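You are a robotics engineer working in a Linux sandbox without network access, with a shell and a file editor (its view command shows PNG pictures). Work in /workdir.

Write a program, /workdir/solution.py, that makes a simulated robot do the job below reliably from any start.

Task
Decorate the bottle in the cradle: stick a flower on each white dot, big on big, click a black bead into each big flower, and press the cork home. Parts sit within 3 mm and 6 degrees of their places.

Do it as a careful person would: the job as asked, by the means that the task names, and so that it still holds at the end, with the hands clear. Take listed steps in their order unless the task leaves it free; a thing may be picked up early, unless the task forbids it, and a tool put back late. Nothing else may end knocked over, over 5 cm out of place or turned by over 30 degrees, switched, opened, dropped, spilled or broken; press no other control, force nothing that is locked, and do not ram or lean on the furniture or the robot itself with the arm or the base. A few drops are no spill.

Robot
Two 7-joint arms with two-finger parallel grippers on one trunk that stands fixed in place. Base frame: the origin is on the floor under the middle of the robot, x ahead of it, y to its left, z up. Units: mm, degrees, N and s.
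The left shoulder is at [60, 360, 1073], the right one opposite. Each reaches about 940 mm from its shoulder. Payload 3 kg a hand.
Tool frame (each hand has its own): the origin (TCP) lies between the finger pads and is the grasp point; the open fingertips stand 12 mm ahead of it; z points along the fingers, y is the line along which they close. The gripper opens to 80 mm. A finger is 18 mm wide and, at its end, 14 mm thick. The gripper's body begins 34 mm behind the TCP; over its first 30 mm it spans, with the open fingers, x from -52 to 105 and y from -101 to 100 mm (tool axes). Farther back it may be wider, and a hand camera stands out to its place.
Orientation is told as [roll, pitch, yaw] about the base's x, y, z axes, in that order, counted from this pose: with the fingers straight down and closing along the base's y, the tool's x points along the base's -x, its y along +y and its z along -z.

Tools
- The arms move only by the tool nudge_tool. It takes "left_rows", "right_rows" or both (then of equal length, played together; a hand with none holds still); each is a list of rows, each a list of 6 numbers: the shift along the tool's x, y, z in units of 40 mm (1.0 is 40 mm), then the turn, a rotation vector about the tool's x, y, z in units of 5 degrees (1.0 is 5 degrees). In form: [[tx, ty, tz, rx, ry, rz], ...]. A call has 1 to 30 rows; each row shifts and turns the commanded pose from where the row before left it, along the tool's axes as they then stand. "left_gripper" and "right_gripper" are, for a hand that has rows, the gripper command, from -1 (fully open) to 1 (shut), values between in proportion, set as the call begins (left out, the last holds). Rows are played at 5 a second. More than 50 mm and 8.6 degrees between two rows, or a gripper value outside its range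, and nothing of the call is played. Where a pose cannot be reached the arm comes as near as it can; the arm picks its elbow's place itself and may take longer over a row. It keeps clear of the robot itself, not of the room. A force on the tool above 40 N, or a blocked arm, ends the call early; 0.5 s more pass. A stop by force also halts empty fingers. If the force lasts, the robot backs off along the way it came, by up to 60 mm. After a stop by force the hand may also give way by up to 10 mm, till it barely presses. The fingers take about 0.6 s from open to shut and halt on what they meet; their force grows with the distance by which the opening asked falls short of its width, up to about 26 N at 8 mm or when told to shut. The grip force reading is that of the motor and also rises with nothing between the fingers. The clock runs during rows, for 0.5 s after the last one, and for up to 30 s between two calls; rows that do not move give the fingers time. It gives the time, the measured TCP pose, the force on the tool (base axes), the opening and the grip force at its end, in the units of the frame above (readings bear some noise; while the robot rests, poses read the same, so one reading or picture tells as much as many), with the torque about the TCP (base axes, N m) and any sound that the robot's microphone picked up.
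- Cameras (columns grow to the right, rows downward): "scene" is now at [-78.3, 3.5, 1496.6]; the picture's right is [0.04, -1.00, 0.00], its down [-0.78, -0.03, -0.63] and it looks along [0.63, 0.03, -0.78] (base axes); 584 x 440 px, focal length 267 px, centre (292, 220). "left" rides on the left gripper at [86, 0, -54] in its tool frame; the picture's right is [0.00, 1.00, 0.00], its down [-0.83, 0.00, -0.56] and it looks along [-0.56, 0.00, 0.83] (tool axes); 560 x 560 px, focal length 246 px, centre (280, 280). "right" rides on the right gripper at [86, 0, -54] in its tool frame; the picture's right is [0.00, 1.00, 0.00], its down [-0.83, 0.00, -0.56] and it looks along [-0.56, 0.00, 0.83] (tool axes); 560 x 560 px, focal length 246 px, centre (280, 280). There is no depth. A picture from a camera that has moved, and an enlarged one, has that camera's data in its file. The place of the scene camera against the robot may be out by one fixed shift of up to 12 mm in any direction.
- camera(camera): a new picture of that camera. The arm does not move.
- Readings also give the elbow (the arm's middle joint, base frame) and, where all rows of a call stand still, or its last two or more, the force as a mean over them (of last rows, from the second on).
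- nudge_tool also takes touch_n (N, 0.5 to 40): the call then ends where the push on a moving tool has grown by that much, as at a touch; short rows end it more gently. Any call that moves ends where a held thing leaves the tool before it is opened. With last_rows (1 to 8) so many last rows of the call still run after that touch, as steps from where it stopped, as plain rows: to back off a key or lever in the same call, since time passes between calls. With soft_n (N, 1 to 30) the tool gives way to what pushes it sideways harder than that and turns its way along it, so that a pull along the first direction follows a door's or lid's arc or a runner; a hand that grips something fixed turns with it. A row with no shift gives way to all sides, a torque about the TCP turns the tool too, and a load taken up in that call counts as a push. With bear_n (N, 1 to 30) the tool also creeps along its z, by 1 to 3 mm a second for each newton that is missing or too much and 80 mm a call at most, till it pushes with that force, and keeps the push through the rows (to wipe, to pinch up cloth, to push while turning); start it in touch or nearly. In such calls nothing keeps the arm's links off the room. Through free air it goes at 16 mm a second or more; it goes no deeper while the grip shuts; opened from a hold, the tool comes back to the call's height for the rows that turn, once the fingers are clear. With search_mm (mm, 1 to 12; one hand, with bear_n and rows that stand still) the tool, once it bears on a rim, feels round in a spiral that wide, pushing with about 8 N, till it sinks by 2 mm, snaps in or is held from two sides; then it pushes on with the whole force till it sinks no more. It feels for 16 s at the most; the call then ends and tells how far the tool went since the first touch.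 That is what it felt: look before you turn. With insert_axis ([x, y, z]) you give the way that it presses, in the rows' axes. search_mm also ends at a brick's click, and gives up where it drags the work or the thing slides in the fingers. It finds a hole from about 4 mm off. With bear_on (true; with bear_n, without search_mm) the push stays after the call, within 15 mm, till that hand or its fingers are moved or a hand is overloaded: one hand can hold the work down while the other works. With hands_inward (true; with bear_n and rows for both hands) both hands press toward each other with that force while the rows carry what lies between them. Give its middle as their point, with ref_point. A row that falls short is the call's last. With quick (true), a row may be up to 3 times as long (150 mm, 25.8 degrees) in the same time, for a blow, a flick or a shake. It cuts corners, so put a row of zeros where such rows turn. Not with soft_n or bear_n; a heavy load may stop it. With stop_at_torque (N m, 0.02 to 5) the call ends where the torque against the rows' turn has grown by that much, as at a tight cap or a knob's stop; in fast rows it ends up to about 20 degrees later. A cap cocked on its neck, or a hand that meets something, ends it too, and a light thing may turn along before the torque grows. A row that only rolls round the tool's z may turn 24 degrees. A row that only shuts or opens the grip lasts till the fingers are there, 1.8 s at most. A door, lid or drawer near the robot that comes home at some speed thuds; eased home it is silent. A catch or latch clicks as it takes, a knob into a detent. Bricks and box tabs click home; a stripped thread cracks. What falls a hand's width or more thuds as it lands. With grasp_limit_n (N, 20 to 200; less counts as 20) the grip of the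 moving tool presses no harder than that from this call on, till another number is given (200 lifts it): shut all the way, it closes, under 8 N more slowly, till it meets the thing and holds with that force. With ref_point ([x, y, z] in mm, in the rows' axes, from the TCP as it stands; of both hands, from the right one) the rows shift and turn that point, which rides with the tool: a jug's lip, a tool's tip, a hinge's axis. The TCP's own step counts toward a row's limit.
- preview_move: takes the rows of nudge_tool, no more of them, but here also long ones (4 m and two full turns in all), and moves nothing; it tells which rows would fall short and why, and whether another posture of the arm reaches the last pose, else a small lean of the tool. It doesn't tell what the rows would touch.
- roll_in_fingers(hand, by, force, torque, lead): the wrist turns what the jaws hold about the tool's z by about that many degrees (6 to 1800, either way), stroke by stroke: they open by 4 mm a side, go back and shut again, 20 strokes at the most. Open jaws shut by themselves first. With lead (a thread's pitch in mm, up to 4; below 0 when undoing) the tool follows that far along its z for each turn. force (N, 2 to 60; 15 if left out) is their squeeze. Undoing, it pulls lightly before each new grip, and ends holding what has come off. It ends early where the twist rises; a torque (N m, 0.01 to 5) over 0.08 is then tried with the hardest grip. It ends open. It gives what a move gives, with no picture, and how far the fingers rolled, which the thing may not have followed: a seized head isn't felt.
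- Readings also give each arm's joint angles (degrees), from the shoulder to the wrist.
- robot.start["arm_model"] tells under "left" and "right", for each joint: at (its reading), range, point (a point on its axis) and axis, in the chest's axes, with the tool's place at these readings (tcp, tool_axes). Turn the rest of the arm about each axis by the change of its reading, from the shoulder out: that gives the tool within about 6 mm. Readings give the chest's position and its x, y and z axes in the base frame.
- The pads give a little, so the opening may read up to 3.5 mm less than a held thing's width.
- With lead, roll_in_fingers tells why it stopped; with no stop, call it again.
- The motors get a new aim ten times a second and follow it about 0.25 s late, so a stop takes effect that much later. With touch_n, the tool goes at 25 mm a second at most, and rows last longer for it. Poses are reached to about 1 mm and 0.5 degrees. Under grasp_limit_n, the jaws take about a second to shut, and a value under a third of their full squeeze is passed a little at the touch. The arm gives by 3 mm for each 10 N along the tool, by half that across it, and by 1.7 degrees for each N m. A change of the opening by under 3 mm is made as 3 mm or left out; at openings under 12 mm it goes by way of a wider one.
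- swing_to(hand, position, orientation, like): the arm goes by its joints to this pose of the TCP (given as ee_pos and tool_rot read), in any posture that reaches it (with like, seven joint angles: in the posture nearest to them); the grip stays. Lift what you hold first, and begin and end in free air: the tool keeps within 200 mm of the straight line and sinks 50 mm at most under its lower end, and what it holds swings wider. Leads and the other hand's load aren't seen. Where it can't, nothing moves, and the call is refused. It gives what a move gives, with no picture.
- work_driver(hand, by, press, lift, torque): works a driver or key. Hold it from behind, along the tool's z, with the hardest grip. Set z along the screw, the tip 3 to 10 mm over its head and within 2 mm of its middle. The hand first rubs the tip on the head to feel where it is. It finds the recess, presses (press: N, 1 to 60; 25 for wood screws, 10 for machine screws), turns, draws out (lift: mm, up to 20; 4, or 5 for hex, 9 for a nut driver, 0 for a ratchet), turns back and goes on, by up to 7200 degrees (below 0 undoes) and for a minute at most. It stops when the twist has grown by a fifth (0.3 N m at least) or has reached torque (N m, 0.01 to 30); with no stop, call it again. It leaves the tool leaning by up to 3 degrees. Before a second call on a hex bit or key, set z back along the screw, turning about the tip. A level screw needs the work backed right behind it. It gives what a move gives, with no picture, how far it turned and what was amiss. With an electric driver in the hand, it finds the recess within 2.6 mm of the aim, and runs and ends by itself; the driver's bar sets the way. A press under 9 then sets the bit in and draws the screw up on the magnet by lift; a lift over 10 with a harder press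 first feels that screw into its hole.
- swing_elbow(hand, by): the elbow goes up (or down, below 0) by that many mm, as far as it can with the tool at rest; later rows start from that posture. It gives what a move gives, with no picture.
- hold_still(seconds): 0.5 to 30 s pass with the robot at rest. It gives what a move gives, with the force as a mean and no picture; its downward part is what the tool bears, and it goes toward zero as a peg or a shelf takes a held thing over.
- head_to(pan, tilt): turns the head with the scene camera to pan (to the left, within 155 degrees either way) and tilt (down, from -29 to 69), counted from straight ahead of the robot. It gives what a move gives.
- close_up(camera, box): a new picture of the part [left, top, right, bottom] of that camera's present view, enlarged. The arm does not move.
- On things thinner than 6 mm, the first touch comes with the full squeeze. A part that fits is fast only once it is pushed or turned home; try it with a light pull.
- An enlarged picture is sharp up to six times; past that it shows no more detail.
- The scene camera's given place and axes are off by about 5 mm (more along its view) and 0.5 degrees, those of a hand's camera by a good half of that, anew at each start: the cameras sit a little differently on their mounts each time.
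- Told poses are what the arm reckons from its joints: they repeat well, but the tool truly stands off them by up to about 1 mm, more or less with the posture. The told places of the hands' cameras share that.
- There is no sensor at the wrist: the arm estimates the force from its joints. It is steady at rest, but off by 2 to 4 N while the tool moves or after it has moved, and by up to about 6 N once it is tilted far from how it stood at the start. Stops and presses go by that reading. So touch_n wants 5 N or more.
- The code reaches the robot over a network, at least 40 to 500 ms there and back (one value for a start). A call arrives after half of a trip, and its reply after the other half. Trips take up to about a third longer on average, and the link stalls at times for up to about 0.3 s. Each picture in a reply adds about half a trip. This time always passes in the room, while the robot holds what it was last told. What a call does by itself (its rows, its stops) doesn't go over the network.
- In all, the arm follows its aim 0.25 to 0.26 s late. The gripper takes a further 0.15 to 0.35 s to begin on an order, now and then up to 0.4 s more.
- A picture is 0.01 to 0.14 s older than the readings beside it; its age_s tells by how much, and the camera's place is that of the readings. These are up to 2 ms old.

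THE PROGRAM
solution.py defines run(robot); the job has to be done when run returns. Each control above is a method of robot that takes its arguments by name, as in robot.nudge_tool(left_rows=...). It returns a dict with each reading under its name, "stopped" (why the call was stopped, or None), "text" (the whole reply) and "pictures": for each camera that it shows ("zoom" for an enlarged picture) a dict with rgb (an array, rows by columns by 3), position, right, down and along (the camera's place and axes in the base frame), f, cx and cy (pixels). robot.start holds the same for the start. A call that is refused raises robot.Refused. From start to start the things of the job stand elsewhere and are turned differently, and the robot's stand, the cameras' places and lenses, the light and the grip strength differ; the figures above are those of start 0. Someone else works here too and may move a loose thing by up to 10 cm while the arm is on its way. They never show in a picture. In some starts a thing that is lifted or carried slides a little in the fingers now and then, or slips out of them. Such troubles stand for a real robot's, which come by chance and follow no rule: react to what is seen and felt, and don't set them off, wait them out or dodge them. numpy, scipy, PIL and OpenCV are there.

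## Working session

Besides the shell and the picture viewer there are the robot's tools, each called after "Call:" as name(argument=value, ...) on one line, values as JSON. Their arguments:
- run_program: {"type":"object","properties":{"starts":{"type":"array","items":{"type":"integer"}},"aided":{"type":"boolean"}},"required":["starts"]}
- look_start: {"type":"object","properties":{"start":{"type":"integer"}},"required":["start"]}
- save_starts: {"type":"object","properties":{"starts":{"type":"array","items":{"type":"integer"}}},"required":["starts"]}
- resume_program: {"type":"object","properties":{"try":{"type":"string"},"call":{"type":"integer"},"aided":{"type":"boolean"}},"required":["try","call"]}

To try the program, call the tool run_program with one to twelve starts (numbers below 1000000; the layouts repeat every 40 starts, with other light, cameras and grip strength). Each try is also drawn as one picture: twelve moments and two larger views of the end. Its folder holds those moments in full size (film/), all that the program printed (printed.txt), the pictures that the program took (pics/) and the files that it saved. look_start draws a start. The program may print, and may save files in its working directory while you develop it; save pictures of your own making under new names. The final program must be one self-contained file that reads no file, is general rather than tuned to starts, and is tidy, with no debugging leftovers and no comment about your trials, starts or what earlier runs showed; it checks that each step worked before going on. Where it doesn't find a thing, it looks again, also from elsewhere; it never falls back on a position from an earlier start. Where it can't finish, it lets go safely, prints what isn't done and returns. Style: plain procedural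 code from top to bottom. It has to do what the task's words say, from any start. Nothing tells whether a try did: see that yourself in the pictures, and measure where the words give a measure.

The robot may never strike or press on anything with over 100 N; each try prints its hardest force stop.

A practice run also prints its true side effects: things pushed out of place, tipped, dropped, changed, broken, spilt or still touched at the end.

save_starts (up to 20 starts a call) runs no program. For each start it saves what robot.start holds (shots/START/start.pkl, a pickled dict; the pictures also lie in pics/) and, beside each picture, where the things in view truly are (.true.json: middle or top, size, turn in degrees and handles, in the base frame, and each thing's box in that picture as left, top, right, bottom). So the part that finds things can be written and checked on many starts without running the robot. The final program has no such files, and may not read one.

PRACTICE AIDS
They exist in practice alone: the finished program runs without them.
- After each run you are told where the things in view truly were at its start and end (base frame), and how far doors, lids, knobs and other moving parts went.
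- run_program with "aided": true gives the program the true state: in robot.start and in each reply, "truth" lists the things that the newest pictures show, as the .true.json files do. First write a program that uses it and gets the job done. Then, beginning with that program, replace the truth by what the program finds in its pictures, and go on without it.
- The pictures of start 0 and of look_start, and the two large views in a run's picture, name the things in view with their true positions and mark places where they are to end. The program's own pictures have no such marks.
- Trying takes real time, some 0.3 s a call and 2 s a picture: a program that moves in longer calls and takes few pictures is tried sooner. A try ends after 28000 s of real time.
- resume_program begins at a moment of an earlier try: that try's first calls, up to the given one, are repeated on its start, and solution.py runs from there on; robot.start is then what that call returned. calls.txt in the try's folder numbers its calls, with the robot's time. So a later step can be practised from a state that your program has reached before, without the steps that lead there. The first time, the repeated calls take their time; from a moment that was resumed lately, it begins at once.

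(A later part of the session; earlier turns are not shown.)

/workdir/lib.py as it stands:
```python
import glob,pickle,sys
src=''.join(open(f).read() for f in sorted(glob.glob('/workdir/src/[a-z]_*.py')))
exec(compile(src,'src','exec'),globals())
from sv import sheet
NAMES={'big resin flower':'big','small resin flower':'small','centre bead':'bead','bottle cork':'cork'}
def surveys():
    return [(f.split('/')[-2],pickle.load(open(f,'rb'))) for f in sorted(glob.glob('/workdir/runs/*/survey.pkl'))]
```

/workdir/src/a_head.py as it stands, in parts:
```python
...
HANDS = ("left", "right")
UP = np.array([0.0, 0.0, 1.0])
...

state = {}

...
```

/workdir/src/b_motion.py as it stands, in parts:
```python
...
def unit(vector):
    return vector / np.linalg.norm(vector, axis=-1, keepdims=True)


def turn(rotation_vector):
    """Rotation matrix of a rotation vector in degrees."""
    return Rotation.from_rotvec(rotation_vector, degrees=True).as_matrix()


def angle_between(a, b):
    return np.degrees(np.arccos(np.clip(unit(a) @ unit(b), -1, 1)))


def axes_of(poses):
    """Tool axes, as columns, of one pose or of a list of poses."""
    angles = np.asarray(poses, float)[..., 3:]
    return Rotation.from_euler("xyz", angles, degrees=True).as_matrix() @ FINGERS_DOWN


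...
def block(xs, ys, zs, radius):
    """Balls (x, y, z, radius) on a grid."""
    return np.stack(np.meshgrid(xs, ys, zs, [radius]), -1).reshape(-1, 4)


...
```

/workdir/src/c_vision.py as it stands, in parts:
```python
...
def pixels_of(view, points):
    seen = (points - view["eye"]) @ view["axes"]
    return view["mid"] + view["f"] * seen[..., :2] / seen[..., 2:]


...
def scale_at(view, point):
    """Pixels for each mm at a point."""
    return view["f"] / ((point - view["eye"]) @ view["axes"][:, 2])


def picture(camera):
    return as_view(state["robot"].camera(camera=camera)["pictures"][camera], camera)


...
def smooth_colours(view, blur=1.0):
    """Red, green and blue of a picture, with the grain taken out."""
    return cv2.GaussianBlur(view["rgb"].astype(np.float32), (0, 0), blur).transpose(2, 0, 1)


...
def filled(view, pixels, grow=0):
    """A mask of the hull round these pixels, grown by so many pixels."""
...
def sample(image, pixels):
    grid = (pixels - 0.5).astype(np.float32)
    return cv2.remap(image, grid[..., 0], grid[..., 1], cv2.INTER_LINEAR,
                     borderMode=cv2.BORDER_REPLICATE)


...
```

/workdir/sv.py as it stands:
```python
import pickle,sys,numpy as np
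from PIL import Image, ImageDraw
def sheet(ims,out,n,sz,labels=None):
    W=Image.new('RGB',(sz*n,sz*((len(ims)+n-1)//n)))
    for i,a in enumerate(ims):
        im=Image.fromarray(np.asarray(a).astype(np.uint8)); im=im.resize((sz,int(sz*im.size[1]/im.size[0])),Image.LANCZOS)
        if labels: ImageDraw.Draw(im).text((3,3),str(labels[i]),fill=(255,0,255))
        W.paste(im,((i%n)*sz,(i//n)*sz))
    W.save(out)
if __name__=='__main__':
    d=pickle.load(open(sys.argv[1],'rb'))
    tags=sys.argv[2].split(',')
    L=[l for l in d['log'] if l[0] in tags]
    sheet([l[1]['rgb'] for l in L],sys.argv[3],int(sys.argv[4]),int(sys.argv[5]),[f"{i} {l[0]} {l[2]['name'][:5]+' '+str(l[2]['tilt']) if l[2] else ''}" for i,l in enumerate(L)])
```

View /tmp/a.png

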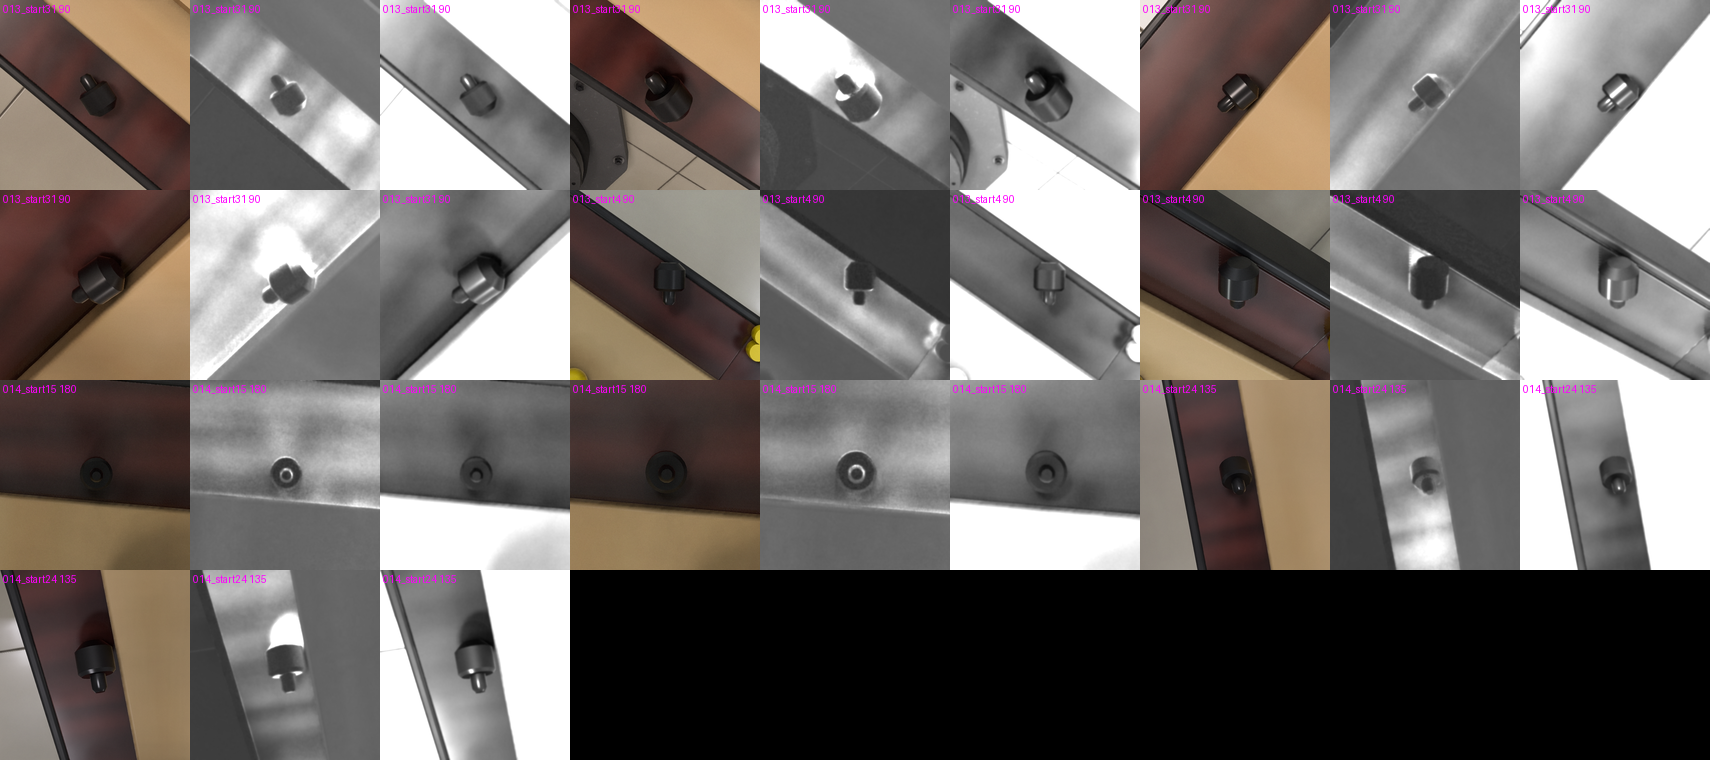

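```bash
cd /workdir; cat > t9.py <<'EOF'
from lib import *
import json
from PIL import Image
def whites(n):
    # white of each hand from its calibration pictures
    out={}
    fs=sorted(glob.glob(f'runs/{n}/pics/*_zoom.json'))
    return fs
def white_of(d,hand):
    for tag,v,t in d['log']:
        if tag=='surveyz' and v['camera']==hand:
            cols=[]
            for dot in d['state'][hand]['dots']:
                p=pixels_of(v,dot['centre'])
                if (p>10).all() and (p<400).all(): cols.append(v['rgb'][int(p[1])-3:int(p[1])+4,int(p[0])-3:int(p[0])+4].reshape(-1,3).mean(0))
            if cols: return np.median(cols,0)
    return np.ones(3)*200
def load():
    S=[(n,d) for n,d in surveys() if n!='014_start31']
    for n,d in S:
        for h in HANDS:
            w=white_of(d,h); d['state'][h]['white']=w/w[1]
            if __name__=='__main__': print(n,h,w.round())
    return S
if __name__=='__main__':
  ims=[];lab=[]
  for n,d in load():
    for tag,v,t in d['log']:
        if t and NAMES[t['name']]=='bead' and t['centre'][2]<773 or tag=='surveyz' and n in('013_start31','013_start4') :
            r,g,b=smooth_colours(v,1.5)/d['state'][v['camera']]['white'][:,None,None]
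            f=np.abs(r-b)+np.abs(r-g)+0.35*g
            ims+= [v['rgb'], np.dstack([np.clip(f*4,0,255)]*3)]
            lab+=[n]*2
  print(len(ims))
  sheet(ims,'/tmp/a.png',8,215,lab)
EOF
python3 t9.py
```

```text
013_start31 left [236. 226. 215.]
013_start31 right [237. 234. 238.]
013_start4 left [214. 224. 224.]
013_start4 right [200. 200. 200.]
014_start13 left [183. 184. 189.]
014_start13 right [200. 200. 200.]
014_start15 left [195. 196. 186.]
014_start15 right [240. 245. 236.]
014_start24 left [204. 203. 204.]
014_start24 right [236. 235. 235.]
36
```

View /tmp/a.png

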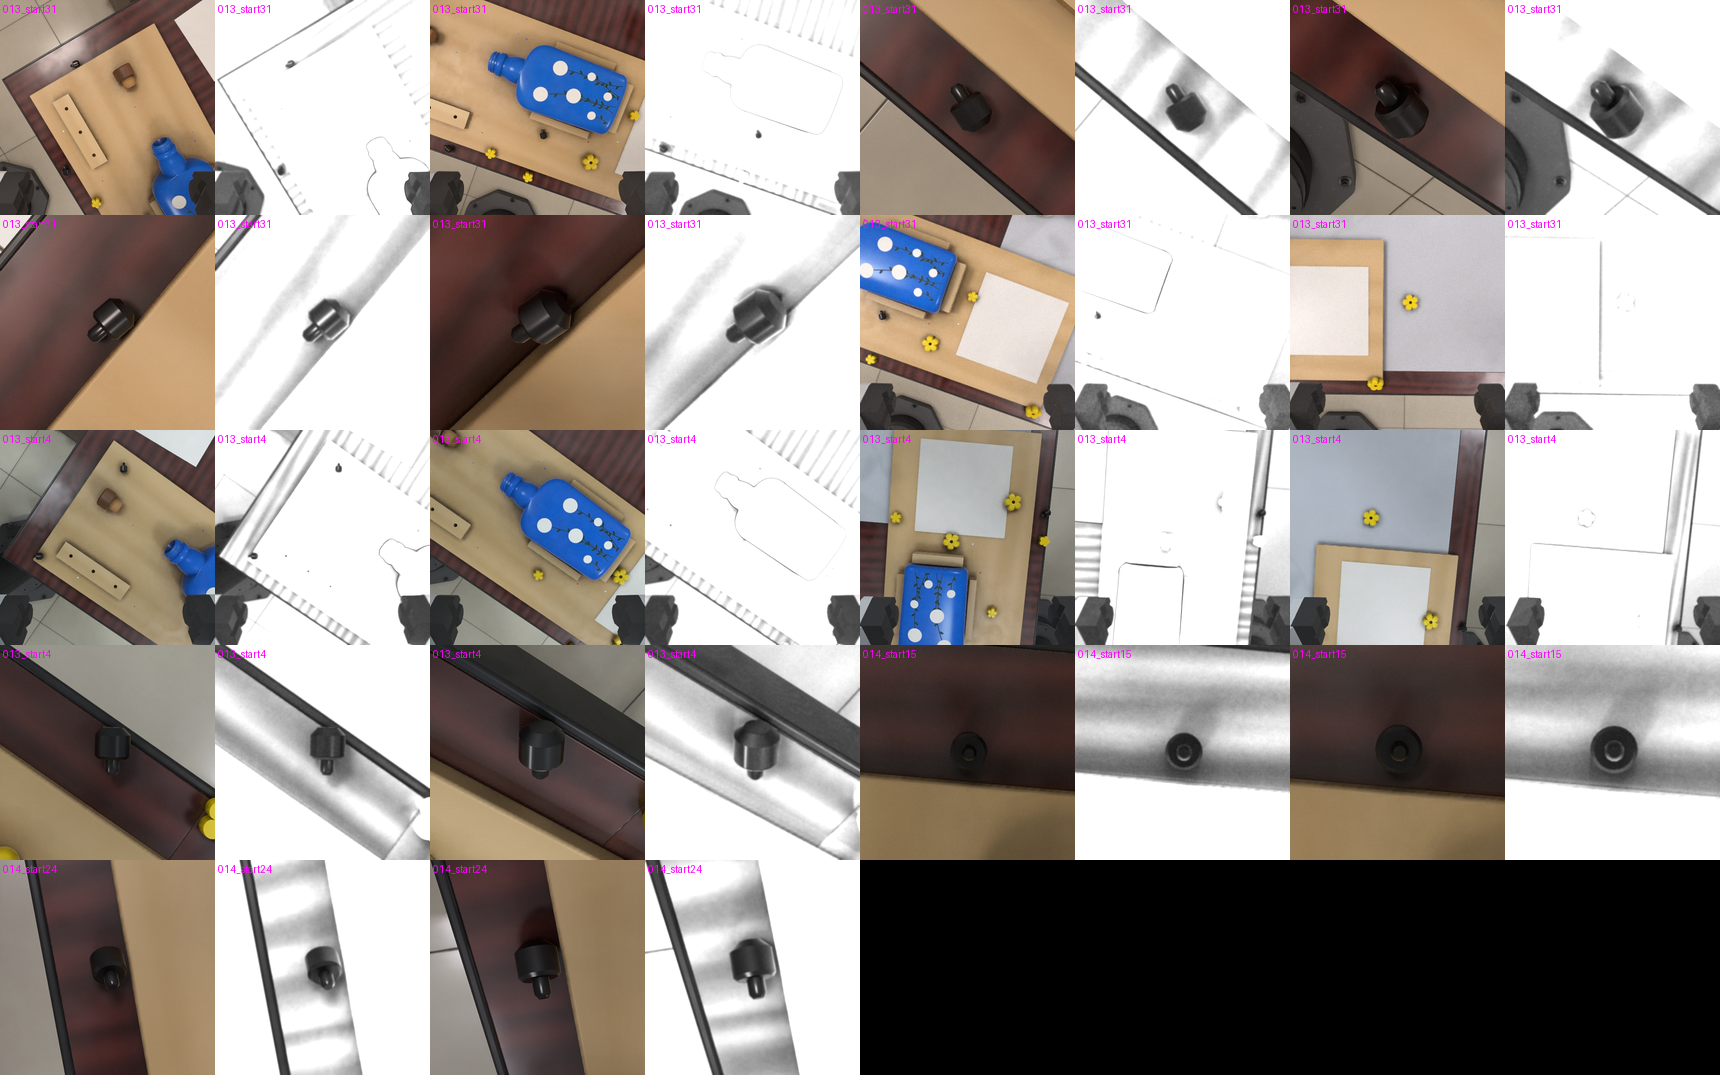

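```bash
cd /workdir; cat > t10.py <<'EOF'
from t9 import *
ims=[];lab=[]
for n,d in load():
    for tag,v,t in d['log']:
        if t and NAMES[t['name']] in('big','small') and t['tilt']>15:
            ims.append(v['rgb'][120:440,120:440]); lab.append(f"{n} {t['tilt']} {t['size']}")
print(len(ims))
sheet(ims[:12],'/tmp/a.png',4,400,lab)
EOF
python3 t10.py
```

```text
12
```

View /tmp/a.png

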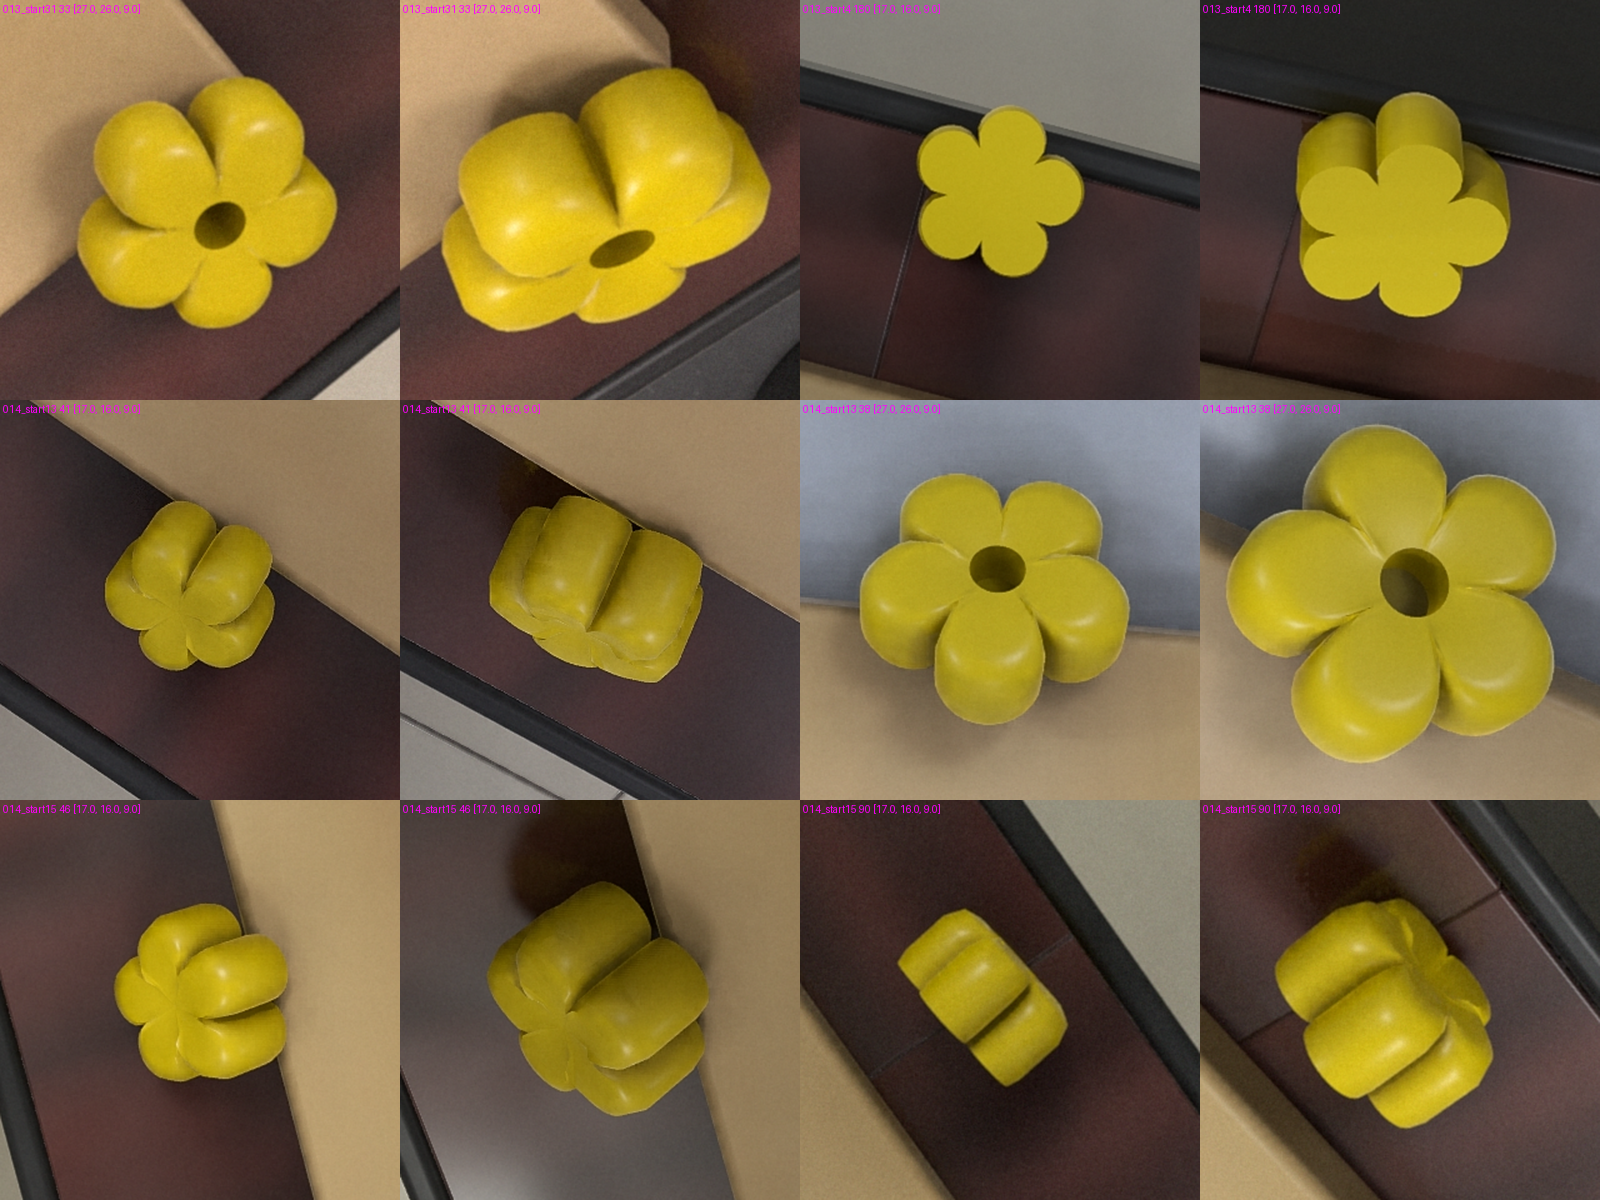

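```bash
cd /workdir; cat > src/d_shapes.py <<'EOF'
# ---------------------------------------------------------------- shapes

def revolved(profile, count=24):
    """Points round the z axis for a profile of (radius, z)."""
    angles = np.linspace(0, 2 * np.pi, count, endpoint=False)
    return np.array([[r * np.cos(a), r * np.sin(a), z] for r, z in profile for a in angles])


def flower_shape(spread, length, width, profile=((0.93, -4.5), (1, -2), (0.96, 2.8), (0.75, 4.5))):
    """Five oval petals with rounded tops, the first one along x."""
    petal = revolved(profile) * [length, width, 1] + [spread, 0, 0]
    return [petal @ turn(UP * 72 * k).T for k in range(5)]


def bottle_shape():
    """The flat bottle on its side, in the bench frame."""
    rings = [(-52, 22, 18), (-48, 34, 20), (-38, 46.5, 22), (-24, 51.5, 22), (94, 47.5, 22),
             (100, 45, 20), (102.5, 40, 16)]
    angles = np.linspace(0, 2 * np.pi, 40, endpoint=False)
    across, high = [np.sign(w) * np.abs(w) ** 0.5 for w in (np.cos(angles), np.sin(angles))]
    body = [np.c_[np.full(len(angles), u), across * v, high * z] for u, v, z in rings]
    neck = revolved([(13.5, -102), (15, -100), (17.5, -86)])[:, [2, 0, 1]]
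    return [np.vstack(body), neck]


# A shape is a list of convex pieces. A part has its origin in the middle of the band where it
# is gripped, and goes in along its -z.
SHAPES = {
    "big": flower_shape(8, 6, 5.4),
    "small": flower_shape(5, 3.8, 3.4),
    "bead": [revolved([(5, -4.3), (6, -3.3), (6, 3.6), (4, 6)]),
             revolved([(1.4, -10), (2.35, -8.8), (2.35, -4)])],
    "cork": [revolved([(14.5, -9.5), (16, -8), (16, 7.5), (14, 9.5)]),
             revolved([(8.5, -25.5), (10.5, -23), (10.5, -9.5)])],
    "bottle": bottle_shape()}
COMPASS = np.array([[np.cos(a), np.sin(a)] for a in np.arange(48) * np.pi / 24])


def points_of(part):
    return np.vstack(SHAPES[part["kind"]]) @ part["axes"].T + part["centre"]


def tilt_of(part):
    return angle_between(part["axes"][:, 2], UP)


def outline_of(view, pixels):
    """How far a patch of pixels reaches in each direction of the picture."""
    hull = cv2.convexHull(pixels.astype(np.float32))[:, 0]
    ends = hull[(hull @ COMPASS.T).argmax(0)]
    inside = ((ends > 2) & (ends < np.array(view["rgb"].shape[1::-1]) - 2)).all(1)
    return {"view": view, "reach": (ends * COMPASS).sum(1) + 0.3, "use": inside}


def fit_shape(part, outlines, shift=(50, 50, 50), twist=(90, 90, 90), rest=None, soft=0.25):
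    """Move a part till it fills its outlines.

    `shift` and `twist` tell how far it may be off along and about each axis of the room;
    `rest` is the height that its lowest point should have. The result has a "misfit" in mm.
    """
    def moved(x):
        return dict(part, centre=part["centre"] + x[:3], axes=turn(x[3:]) @ part["axes"])

    def misses(x):
        points = points_of(moved(x))
        return np.concatenate([
            line["use"] * ((pixels_of(line["view"], points) @ COMPASS.T).max(0) - line["reach"])
            / scale_at(line["view"], part["centre"]) for line in outlines])

    def residuals(x):
        errors = misses(x)
        lifted = [] if rest is None else [points_of(moved(x))[:, 2].min() - rest]
        return np.r_[errors / (1 + (errors / soft) ** 2) ** 0.25, x / np.r_[shift, twist], lifted]

    x = least_squares(residuals, np.full(6, 0.01), x_scale=[1, 1, 1, 5, 5, 5], max_nfev=30).x
    return dict(moved(x), misfit=np.abs(misses(x)).mean())


EOF
cat > src/f_parts.py <<'EOF'
# ---------------------------------------------------------------- seeing the parts

def shade_of(view, kind):
    """A picture in which parts of this kind are darker than what lies round them."""
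    family = FAMILY[kind]
    if family not in view:
        white = state[view["camera"]]["white"]
        red, green, blue = smooth_colours(view, 1.2) / white[:, None, None] + 2
        if family == "flower":
            shade = 4 * np.clip(blue / green + np.abs(red / green - 1.12) / 2, 0.25, 0.65)
        elif family == "bead":
            shade = np.log(np.abs(red - blue) + np.abs(red - green) + 0.35 * green)
        else:
            shade = 5 * (np.clip(green / red, 0.6, 0.85) + np.clip(blue / green - 0.85, 0, 0.15))
        view[family] = shade.astype(np.float32)
    return view[family]


def hidden_by_hand(view):
    """A mask of the fingers and the gripper's body in a hand camera's picture."""
    if "hidden" not in view:
        inner = view["opening"] / 2
        boxes = [block([-30, 33], [-100, 100], [-60, -33], 0)]
        for side in (-1, 1):
            boxes.append(block([-9.5, 9.5], side * (inner + np.array([0, 15])), [-8, 12.5], 0))
            boxes.append(block([-12, 12], side * (inner + np.array([0, 30])), [-34, -8], 0))
        corners = [view["pose"][:3] + box[:, :3] @ axes_of(view["pose"]).T for box in boxes]
        view["hidden"] = np.any([filled(view, pixels_of(view, box), 3) for box in corners], 0)
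    return view["hidden"]


def silhouette(part, view):
    """Points of a part that lie on its outline in a view, and the outward normals there."""
    points, normals = [], []
    covered = hidden_by_hand(view).astype(np.uint8)
    for piece in SHAPES[part["kind"]]:
        piece = piece @ part["axes"].T + part["centre"]
        flat = pixels_of(view, piece)
        hull = cv2.convexHull(flat.astype(np.float32), returnPoints=False)[:, 0]
        cv2.fillConvexPoly(covered, np.round(8 * flat[hull] - 4).astype(np.int32), 1, shift=3)
        loop = np.r_[hull, hull[0]]
        run = np.r_[0, np.linalg.norm(np.diff(flat[loop], axis=0), axis=1).cumsum()]
        marks = np.arange(0, run[-1], 0.6 * scale_at(view, part["centre"]))
        points.append(np.transpose([np.interp(marks, run, piece[loop, k]) for k in range(3)]))
        rim = pixels_of(view, points[-1])
        normals.append(unit(np.roll(rim, -1, 0) - np.roll(rim, 1, 0))[:, ::-1] * [1, -1])
    points, normals = np.vstack(points), np.vstack(normals)
    covered[[0, -1]] = covered[:, [0, -1]] = 1
    beside = (pixels_of(view, points) + 3 * normals).astype(int).clip(0, len(covered) - 1)
    free = covered[beside[:, 1], beside[:, 0]] == 0
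    return points[free], normals[free]


def edges_near(part, view, reach):
    """For each point of the outline: how far outside it the picture's edge lies, and how clear
    that edge is; and how the point moves outward with each shift and turn of the part."""
    points, normals = silhouette(part, view)
    if len(points) < 3:
        return np.zeros(0), np.zeros(0), np.zeros((0, 6))
    offsets = np.arange(-reach - 0.3, reach + 0.31, 0.1)
    across = normals[:, None] * offsets[:, None] * scale_at(view, part["centre"])
    shades = sample(shade_of(view, part["kind"]), pixels_of(view, points)[:, None] + across)
    rises = shades[:, 6:] - shades[:, :-6]
    rises = np.maximum(rises, -0.5 * rises) if part["kind"] == "bead" else rises
    best = (rises * (1 - 0.5 * (offsets[3:-3] / reach) ** 2)).argmax(1)
    clear = np.clip(rises[np.arange(len(best)), best] / 0.3, 0, 1)
    sights = (points - view["eye"]) @ view["axes"]
    slant = -(normals * sights[:, :2]).sum(1) / sights[:, 2]
    outward = np.c_[normals, slant] @ view["axes"].T
    levers = np.radians(np.cross(points - part["centre"], outward))
    return offsets[3:-3][best], clear, np.c_[outward, levers]


def fit_part(part, views, doubt=(5, 5, 5, 30, 30, 30), axes=np.eye(3), reaches=(3, 2.4, 1.8, 1.2, 0.8, 0.6)):
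    """Move a part till its outline lies on the edges in the views.

    `doubt` tells how far it may be off along and about the given axes. The result has a
    "match": the share of its outline that is borne out by an edge.
    """
    basis = np.kron(np.eye(2), axes) * doubt
    moved = np.zeros(6)
    for reach in reaches:
        found = [edges_near(part, view, reach) for view in views]
        misses, clear, slopes = [np.concatenate(column) for column in zip(*found)]
        slopes, change = slopes @ basis, np.zeros(6)
        for _ in range(3):
            weights = 3 * clear / (1 + (3 * (misses - slopes @ change) / reach) ** 2) / reach
            change = np.linalg.solve((slopes.T * weights) @ slopes + np.eye(6),
                                     (slopes.T * weights) @ misses - moved)
        moved += change
        step = basis @ change
        part = dict(part, centre=part["centre"] + step[:3], axes=turn(step[3:]) @ part["axes"])
    agreement = clear * np.exp(-((misses - slopes @ change) / 0.25) ** 2)
    return dict(part, match=agreement.sum() / max(len(agreement), 20))


EOF
python3 - <<'EOF'
p='/workdir/src/a_head.py'; s=open(p).read()
s=s.replace('state = {}','FAMILY = {"big": "flower", "small": "flower", "bead": "bead", "cork": "cork"}\n\nstate = {}')
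open(p,'w').write(s)
EOF
cat > t11.py <<'EOF'
from t9 import *
import lib,time
def pairs(S):
    for n,d in S:
        L=[l for l in d['log'] if l[2]]
        for i,l in enumerate(L):
            if l[0]=='top' and i+1<len(L) and L[i+1][0]=='side':
                vs=[dict(l[1],opening=80),dict(L[i+1][1],opening=80)]
                yield n,d,vs,l[2]
def use(d):
    state.clear(); state.update(d['state'])
def draw(part,view):
    im=view['rgb'].copy()
    for p in pixels_of(view,silhouette(part,view)[0]): cv2.circle(im,(int(p[0]),int(p[1])),1,(0,255,255),-1)
    return im
if __name__=='__main__':
  S=load(); out=[]
  for n,d,vs,t in pairs(S):
    use(d); k=NAMES[t['name']]; c=np.array(t['centre'])
    if k in('big','small'):
        G=[turn(UP*y) for y in (0,24,48)]+[turn(UP*a)@turn([b,0,0])@turn(UP*y) for b in (40,90,180) for a in range(0,360,60) for y in (0,36)]
    else: G=[turn(UP*a)@turn([b,0,0]) for b in (90,135,180) for a in range(0,360,30)]
    t0=time.time()
    F=[fit_part(dict(kind=k,centre=c+(A[:,2]*{'bead':2,'cork':8}.get(k,0)),axes=A),vs) for A in G]
    f=max(F,key=lambda f:f['match']); f=fit_part(f,vs,reaches=(1,.8,.6,.6))
    print(n,k,t['tilt'],'tilt %.1f match %.2f'%(tilt_of(f),f['match']),(f['centre']-c).round(1),'%.1fs'%(time.time()-t0))
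    out.append((n,vs,t,f))
  pickle.dump([(n,t,f) for n,vs,t,f in out],open('/tmp/fits.pkl','wb'))
EOF
python3 t11.py
```

```text
013_start31 small 0 tilt 4.2 match 0.71 [-0.2 -0.6  0.2] 0.5s
013_start31 bead 90 tilt 91.2 match 0.58 [-0.7 -1.9 -0.2] 0.2s
013_start31 bead 90 tilt 91.0 match 0.54 [ 1.6 -1.1 -0.9] 0.3s
013_start31 cork 90 tilt 91.7 match 0.77 [-0.3  7.6 -2. ] 0.4s
013_start31 big 0 tilt 2.4 match 0.77 [-0.2 -0.4 -0.3] 0.5s
013_start31 big 0 tilt 177.5 match 0.74 [-0.4 -0.6 -1.4] 0.5s
013_start31 big 33 tilt 34.0 match 0.74 [-0.2  0.3 -0.8] 0.5s
013_start31 small 5 tilt 176.3 match 0.81 [ 0.1 -0.3  1.4] 0.4s
013_start31 small 0 tilt 173.0 match 0.58 [-0.3 -0.  -1.4] 0.4s
013_start31 bead 90 tilt 87.0 match 0.61 [-2.4 -1.6 -3.5] 0.3s
013_start4 bead 90 tilt 86.6 match 0.58 [-0.2 -2.4 -1.1] 0.2s
013_start4 cork 90 tilt 90.0 match 0.83 [-5.4  5.7 -0.3] 0.3s
013_start4 bead 90 tilt 89.3 match 0.61 [ 2.1 -0.4 -0.4] 0.3s
013_start4 big 3 tilt 176.9 match 0.46 [-0.4 -0.1  0.1] 0.5s
013_start4 big 0 tilt 169.7 match 0.69 [-0.1 -0.3 -1.4] 0.5s
013_start4 big 3 tilt 175.6 match 0.77 [ 0.  -0.4 -1.4] 0.5s
013_start4 small 0 tilt 4.6 match 0.76 [-0.3  0.3  0.5] 0.4s
013_start4 small 0 tilt 2.3 match 0.68 [ 0.5 -0.3 -0.1] 0.4s
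013_start4 small 180 tilt 6.5 match 0.61 [ 0.3 -0.5  1.5] 0.4s
013_start4 bead 90 tilt 167.0 match 0.61 [-0.7 -2.1  0. ] 0.2s
014_start13 big 0 tilt 3.7 match 0.78 [-0.2  0.7  0.6] 0.5s
014_start13 small 41 tilt 42.6 match 0.72 [ 0.3  0.8 -0. ] 0.4s
014_start13 bead 103 tilt 94.2 match 0.47 [-2.3 -0.4  0.5] 0.3s
014_start13 bead 90 tilt 89.1 match 0.65 [ 1.4 -1.4 -0.5] 0.3s
014_start13 cork 90 tilt 88.6 match 0.88 [-5.7  6.2  0.4] 0.3s
014_start13 big 38 tilt 41.7 match 0.69 [ 0.2 -0.2 -0.8] 0.4s
014_start13 big 0 tilt 177.5 match 0.67 [ 0.5  0.5 -1.6] 0.4s
014_start13 small 0 tilt 173.6 match 0.68 [ 0.4  0.6 -0.6] 0.5s
014_start13 small 0 tilt 3.1 match 0.79 [ 0.5 -0.1  0.8] 0.5s
014_start13 bead 90 tilt 96.4 match 0.61 [ 2.9 -0.2 -1.2] 0.3s
014_start15 small 0 tilt 176.8 match 0.78 [ 0.4  0.  -0.3] 0.4s
014_start15 bead 90 tilt 86.0 match 0.59 [ 0.1 -2.1 -1. ] 0.2s
014_start15 cork 90 tilt 88.7 match 0.89 [-5.5  5.7 -0.5] 0.3s
014_start15 small 46 tilt 46.1 match 0.68 [ 0.4  0.2 -0.8] 0.4s
014_start15 bead 180 tilt 172.7 match 0.64 [ 0.6  0.6 -5.1] 0.2s
014_start15 big 0 tilt 2.7 match 0.74 [ 0.4 -0.6  0.5] 0.5s
014_start15 big 0 tilt 3.6 match 0.72 [ 0.2 -0.5  0.3] 0.5s
014_start15 big 0 tilt 2.8 match 0.78 [1.1 0.2 0.9] 0.5s
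014_start15 small 90 tilt 90.1 match 0.63 [0.5 0.3 0.2] 0.5s
014_start15 bead 90 tilt 87.0 match 0.56 [ 0.9  2.6 -0.8] 0.3s
014_start24 bead 90 tilt 176.5 match 0.30 [2.1 0.  9.7] 0.3s
014_start24 bead 90 tilt 90.3 match 0.64 [ 1.4 -0.2 -0.3] 0.3s
014_start24 bead 135 tilt 144.5 match 0.55 [ 0.5  1.2 -2.5] 0.3s
014_start24 cork 90 tilt 89.9 match 0.84 [0.4 8.1 0.4] 0.4s
014_start24 big 0 tilt 178.5 match 0.73 [ 0.   0.9 -1.3] 0.5s
014_start24 big 3 tilt 4.8 match 0.76 [-0.5  0.8 -0.6] 0.5s
014_start24 big 0 tilt 178.9 match 0.76 [-0.   1.  -1.6] 0.5s
014_start24 small 0 tilt 5.5 match 0.76 [-0.9  0.6  0.5] 0.5s
014_start24 small 0 tilt 178.4 match 0.61 [-0.7  1.  -0.5] 0.5s
014_start24 small 0 tilt 178.8 match 0.81 [ 0.1  1.  -1.2] 0.4s
014_start24 bead 90 tilt 172.3 match 0.54 [ 1.  -0.7 -1.1] 0.3s
```

```bash
cd /workdir; cat > t12.py <<'EOF'
from t11 import *
from scipy.optimize import minimize
import lib
S=load(); D=[]
for n,d,vs,t in pairs(S):
    use(d); k=NAMES[t['name']]; c=np.array(t['centre'])
    ys=(0,24,48) if k in('big','small') else (0,)
    G=[turn(UP*a)@turn([t['tilt'],0,0])@turn(UP*y) for a in range(0,360,30) for y in ys]
    F=[fit_part(dict(kind=k,centre=c+(A[:,2]*{'bead':2,'cork':8}.get(k,0)),axes=A),vs) for A in G]
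    F=[f for f in F if abs(tilt_of(f)-t['tilt'])<15]
    if not F: continue
    f=max(F,key=lambda f:f['match'])
    if f['match']>0.45 and not (k=='bead' and c[2]<773): D.append([d,vs,t,f])
def shapes(fam,p):
    if fam=='big' or fam=='small':
        return flower_shape(p[0],p[1],p[2],((p[3],-4.5),(1,p[4]),(p[5],p[6]),(p[7],p[8])))
    if fam=='bead':
        return [revolved([(p[0],p[1]),(p[2],p[3]),(p[2],3.5),(p[4],p[5])]),revolved([(p[6],p[7]),(p[8],p[9]),(p[8],-3)])]
    return [revolved([(p[0],-9.5),(p[1],p[2]),(p[1],p[3]),(p[4],p[5])]),revolved([(p[6],p[7]),(p[8],p[9]),(p[8],-9.5)])]
P0={'big':[8,6,5.4,.93,-2,.96,2.8,.75,4.5],'small':[5,3.8,3.4,.93,-2,.96,2.8,.75,4.5],'bead':[5,-4.3,5.9,-3.3,4,6,1.4,-10,2.35,-8.8],'cork':[14.5,16,-8,7.5,14,9.5,8.5,-25.5,10.5,-23]}
for k,p in P0.items():
    E=[e for e in D if e[3]['kind']==k]; p=np.array(p,float)
    sc=np.where(np.abs(p)<1.01,0.2,1)
    for it in range(5):
        # collect edge points, then fit the shape to them
        SHAPES[k]=shapes(k,p); obs=[]
        for e in E:
            use(e[0]); e[3]=fit_part(e[3],e[1],reaches=(1.2,.8,.6))
            for v in e[1]:
                pts,nr=silhouette(e[3],v); m,cl,_=edges_near(e[3],v,1.0); s=scale_at(v,e[3]['centre'])
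                obs.append((e[3],v,(pixels_of(v,pts)+nr*m[:,None]*s)[cl>.8],s))
        def res(q):
            sh=shapes(k,q); out=[]
            for f,v,px,s in obs:
                ds=[]
                for pc in sh:
                    fl=pixels_of(v,pc@f['axes'].T+f['centre']); h=fl[cv2.convexHull(fl.astype(np.float32),returnPoints=False)[:,0]]
                    ed=np.roll(h,-1,0)-h; ok=np.linalg.norm(ed,axis=1)>1e-3; nn=unit(ed[ok])[:,::-1]*[1,-1]
                    ds.append((px@nn.T-(h[ok]*nn).sum(1)).max(1))
                out.append(np.min(ds,0)/s)
            return np.r_[np.concatenate(out),(q-P0[k])/sc*0.2]
        r=least_squares(res,p,loss='cauchy',f_scale=0.15,diff_step=1e-3,max_nfev=8); p=r.x
    print(k,p.round(2).tolist(),'match %.2f'%np.mean([e[3]['match'] for e in E]),'tilt err',[round(tilt_of(e[3])-e[2]['tilt'],1) for e in E])
EOF
python3 t12.py
```

```text
big [8.01, 5.98, 5.53, 0.91, 1.07, 0.96, 2.49, 0.78, 4.17] match 0.76 tilt err [np.float64(1.3), np.float64(3.3), np.float64(0.3), np.float64(9.1), np.float64(2.1), np.float64(2.8), np.float64(3.3), np.float64(4.1), np.float64(2.4), np.float64(3.2), np.float64(1.5), np.float64(2.2), np.float64(1.5), np.float64(1.2)]
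small [5.32, 3.59, 3.49, 0.9, -2.33, 0.99, 2.39, 0.81, 4.12] match 0.76 tilt err [np.float64(0.5), np.float64(0.3), np.float64(3.7), np.float64(0.1), np.float64(2.6), np.float64(-3.1), np.float64(1.0), np.float64(2.8), np.float64(2.6), np.float64(1.8), np.float64(-0.1), np.float64(-1.6), np.float64(1.5), np.float64(3.5), np.float64(6.6)]
bead [5.42, -3.86, 5.66, -3.34, 3.07, 5.93, 1.48, -9.81, 2.13, -8.56] match 0.84 tilt err [np.float64(0.1), np.float64(0.1), np.float64(0.1), np.float64(-5.6), np.float64(1.4), np.float64(3.0), np.float64(0.1), np.float64(0.6), np.float64(1.0), np.float64(2.0)]
cork [14.48, 15.87, -8.48, 7.54, 13.81, 9.58, 8.47, -25.53, 10.52, -22.91] match 0.88 tilt err [np.float64(0.1), np.float64(-0.3), np.float64(-1.0), np.float64(-0.9), np.float64(-0.2)]
```

```bash
cd /workdir; cat >> t12.py <<'EOF'
ims=[]
for e in [e for e in D if e[3]['kind']=='big'][2:5]+[e for e in D if e[3]['kind']=='small'][:2]+[e for e in D if e[3]['kind']=='bead'][:1]:
    use(e[0])
    for v in e[1]:
        sh=shade_of(v,e[3]['kind']); sh=(sh-sh.min())/np.ptp(sh)*255
        a=draw(e[3],v); b=draw(e[3],dict(v,rgb=np.dstack([sh]*3).astype(np.uint8)))
        ims+=[a[130:430,130:430],b[130:430,130:430]]
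sheet(ims,'/tmp/a.png',6,290)
EOF
python3 t12.py >/dev/null
```

```text
(no output)
```

View /tmp/a.png

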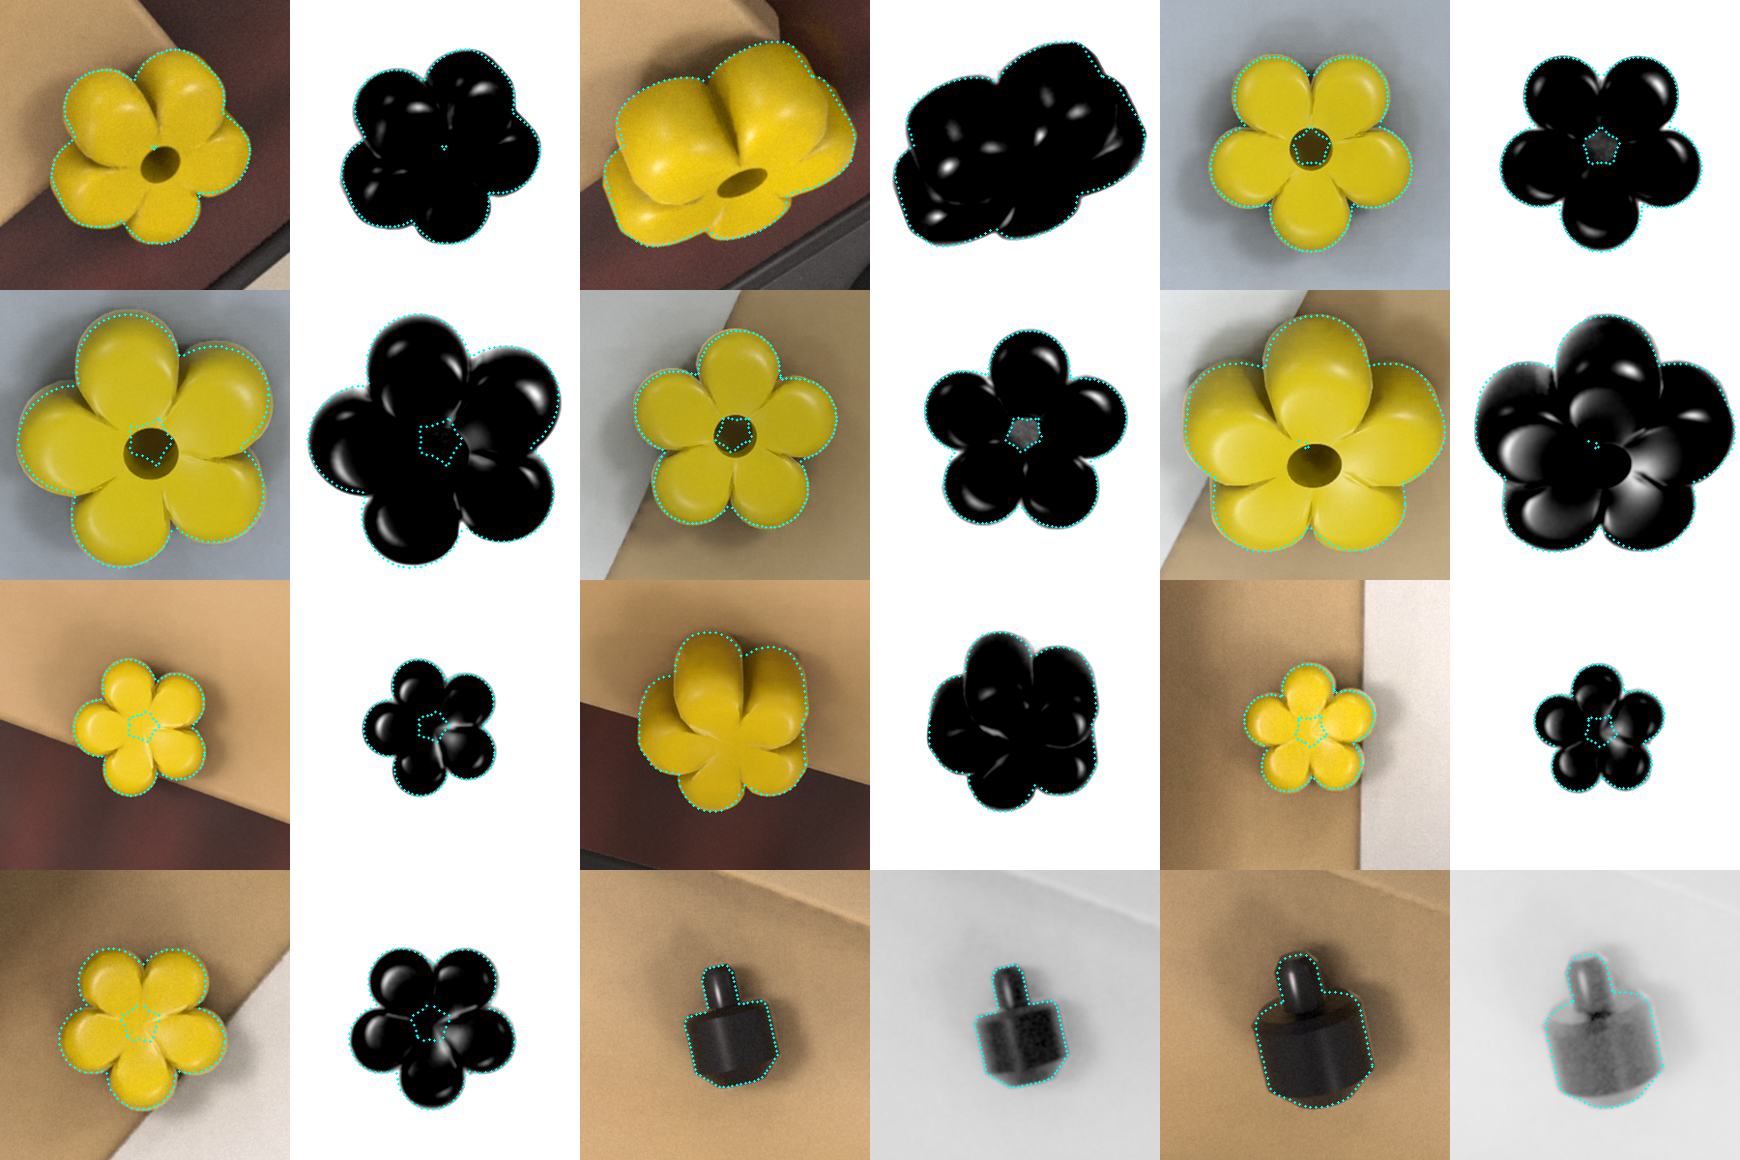

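```bash
cd /workdir; python3 - <<'EOF'
p='/workdir/src/d_shapes.py'; s=open(p).read()
s=s.replace("""    petal = revolved(profile) * [length, width, 1] + [spread, 0, 0]
""","""    petal = revolved(profile) * [length, width, 1] + [spread, 0, 0]
    petal = np.vstack([petal, revolved([(2, -4.5), (2, 4.5)], 10)])
""")
open(p,'w').write(s)
p='/workdir/src/f_parts.py'; s=open(p).read()
s=s.replace("shade = 4 * np.clip(blue / green + np.abs(red / green - 1.12) / 2, 0.25, 0.65)","shade = 3 * np.clip(blue / green + np.abs(red / green - 1.12) / 2, 0.3, 1)")
s=s.replace("shade = np.log(np.abs(red - blue) + np.abs(red - green) + 0.35 * green)","shade = 0.35 * np.sqrt(np.abs(red - blue) + np.abs(red - green) + 0.5 * green)")
open(p,'w').write(s)
s=open('t12.py').read()
s=s.replace("[round(tilt_of(e[3])-e[2]['tilt'],1) for e in E]","np.round([tilt_of(e[3])-e[2]['tilt'] for e in E],1)")
s=s.replace("P0={'big':[8,6,5.4,.93,-2,.96,2.8,.75,4.5]","P0={'big':[8,6,5.5,.93,-2,.96,2.6,.75,4.5]")
open('t12.py','w').write(s)
EOF
python3 t12.py
```

```text
big [8.82, 5.23, 5.5, 0.92, 0.78, 0.97, 2.24, 0.8, 3.75] match 0.85 tilt err [ 1.4  1.7 -0.6  0.4  0.7  2.6  1.9  2.   2.6  2.4  1.3  1.9  0.3  0.6]
small [5.15, 3.98, 3.72, 0.9, -0.99, 0.95, 2.63, 0.79, 4.21] match 0.81 tilt err [ 1.7  0.1  6.2  0.4  1.6 -5.8  0.4  5.3  1.7  1.5 -0.4 -3.4  0.7  3.7
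  1. ]
bead [5.35, -3.91, 5.74, -3.29, 3.2, 5.98, 1.48, -9.83, 2.2, -8.63] match 0.86 tilt err [ 0.3  0.3  0.4 -5.2  1.   2.2 -0.4  0.8 -1.1  1.8]
cork [14.48, 15.87, -8.48, 7.54, 13.81, 9.58, 8.47, -25.53, 10.52, -22.91] match 0.88 tilt err [ 0.1 -0.3 -1.  -0.9 -0.2]
```

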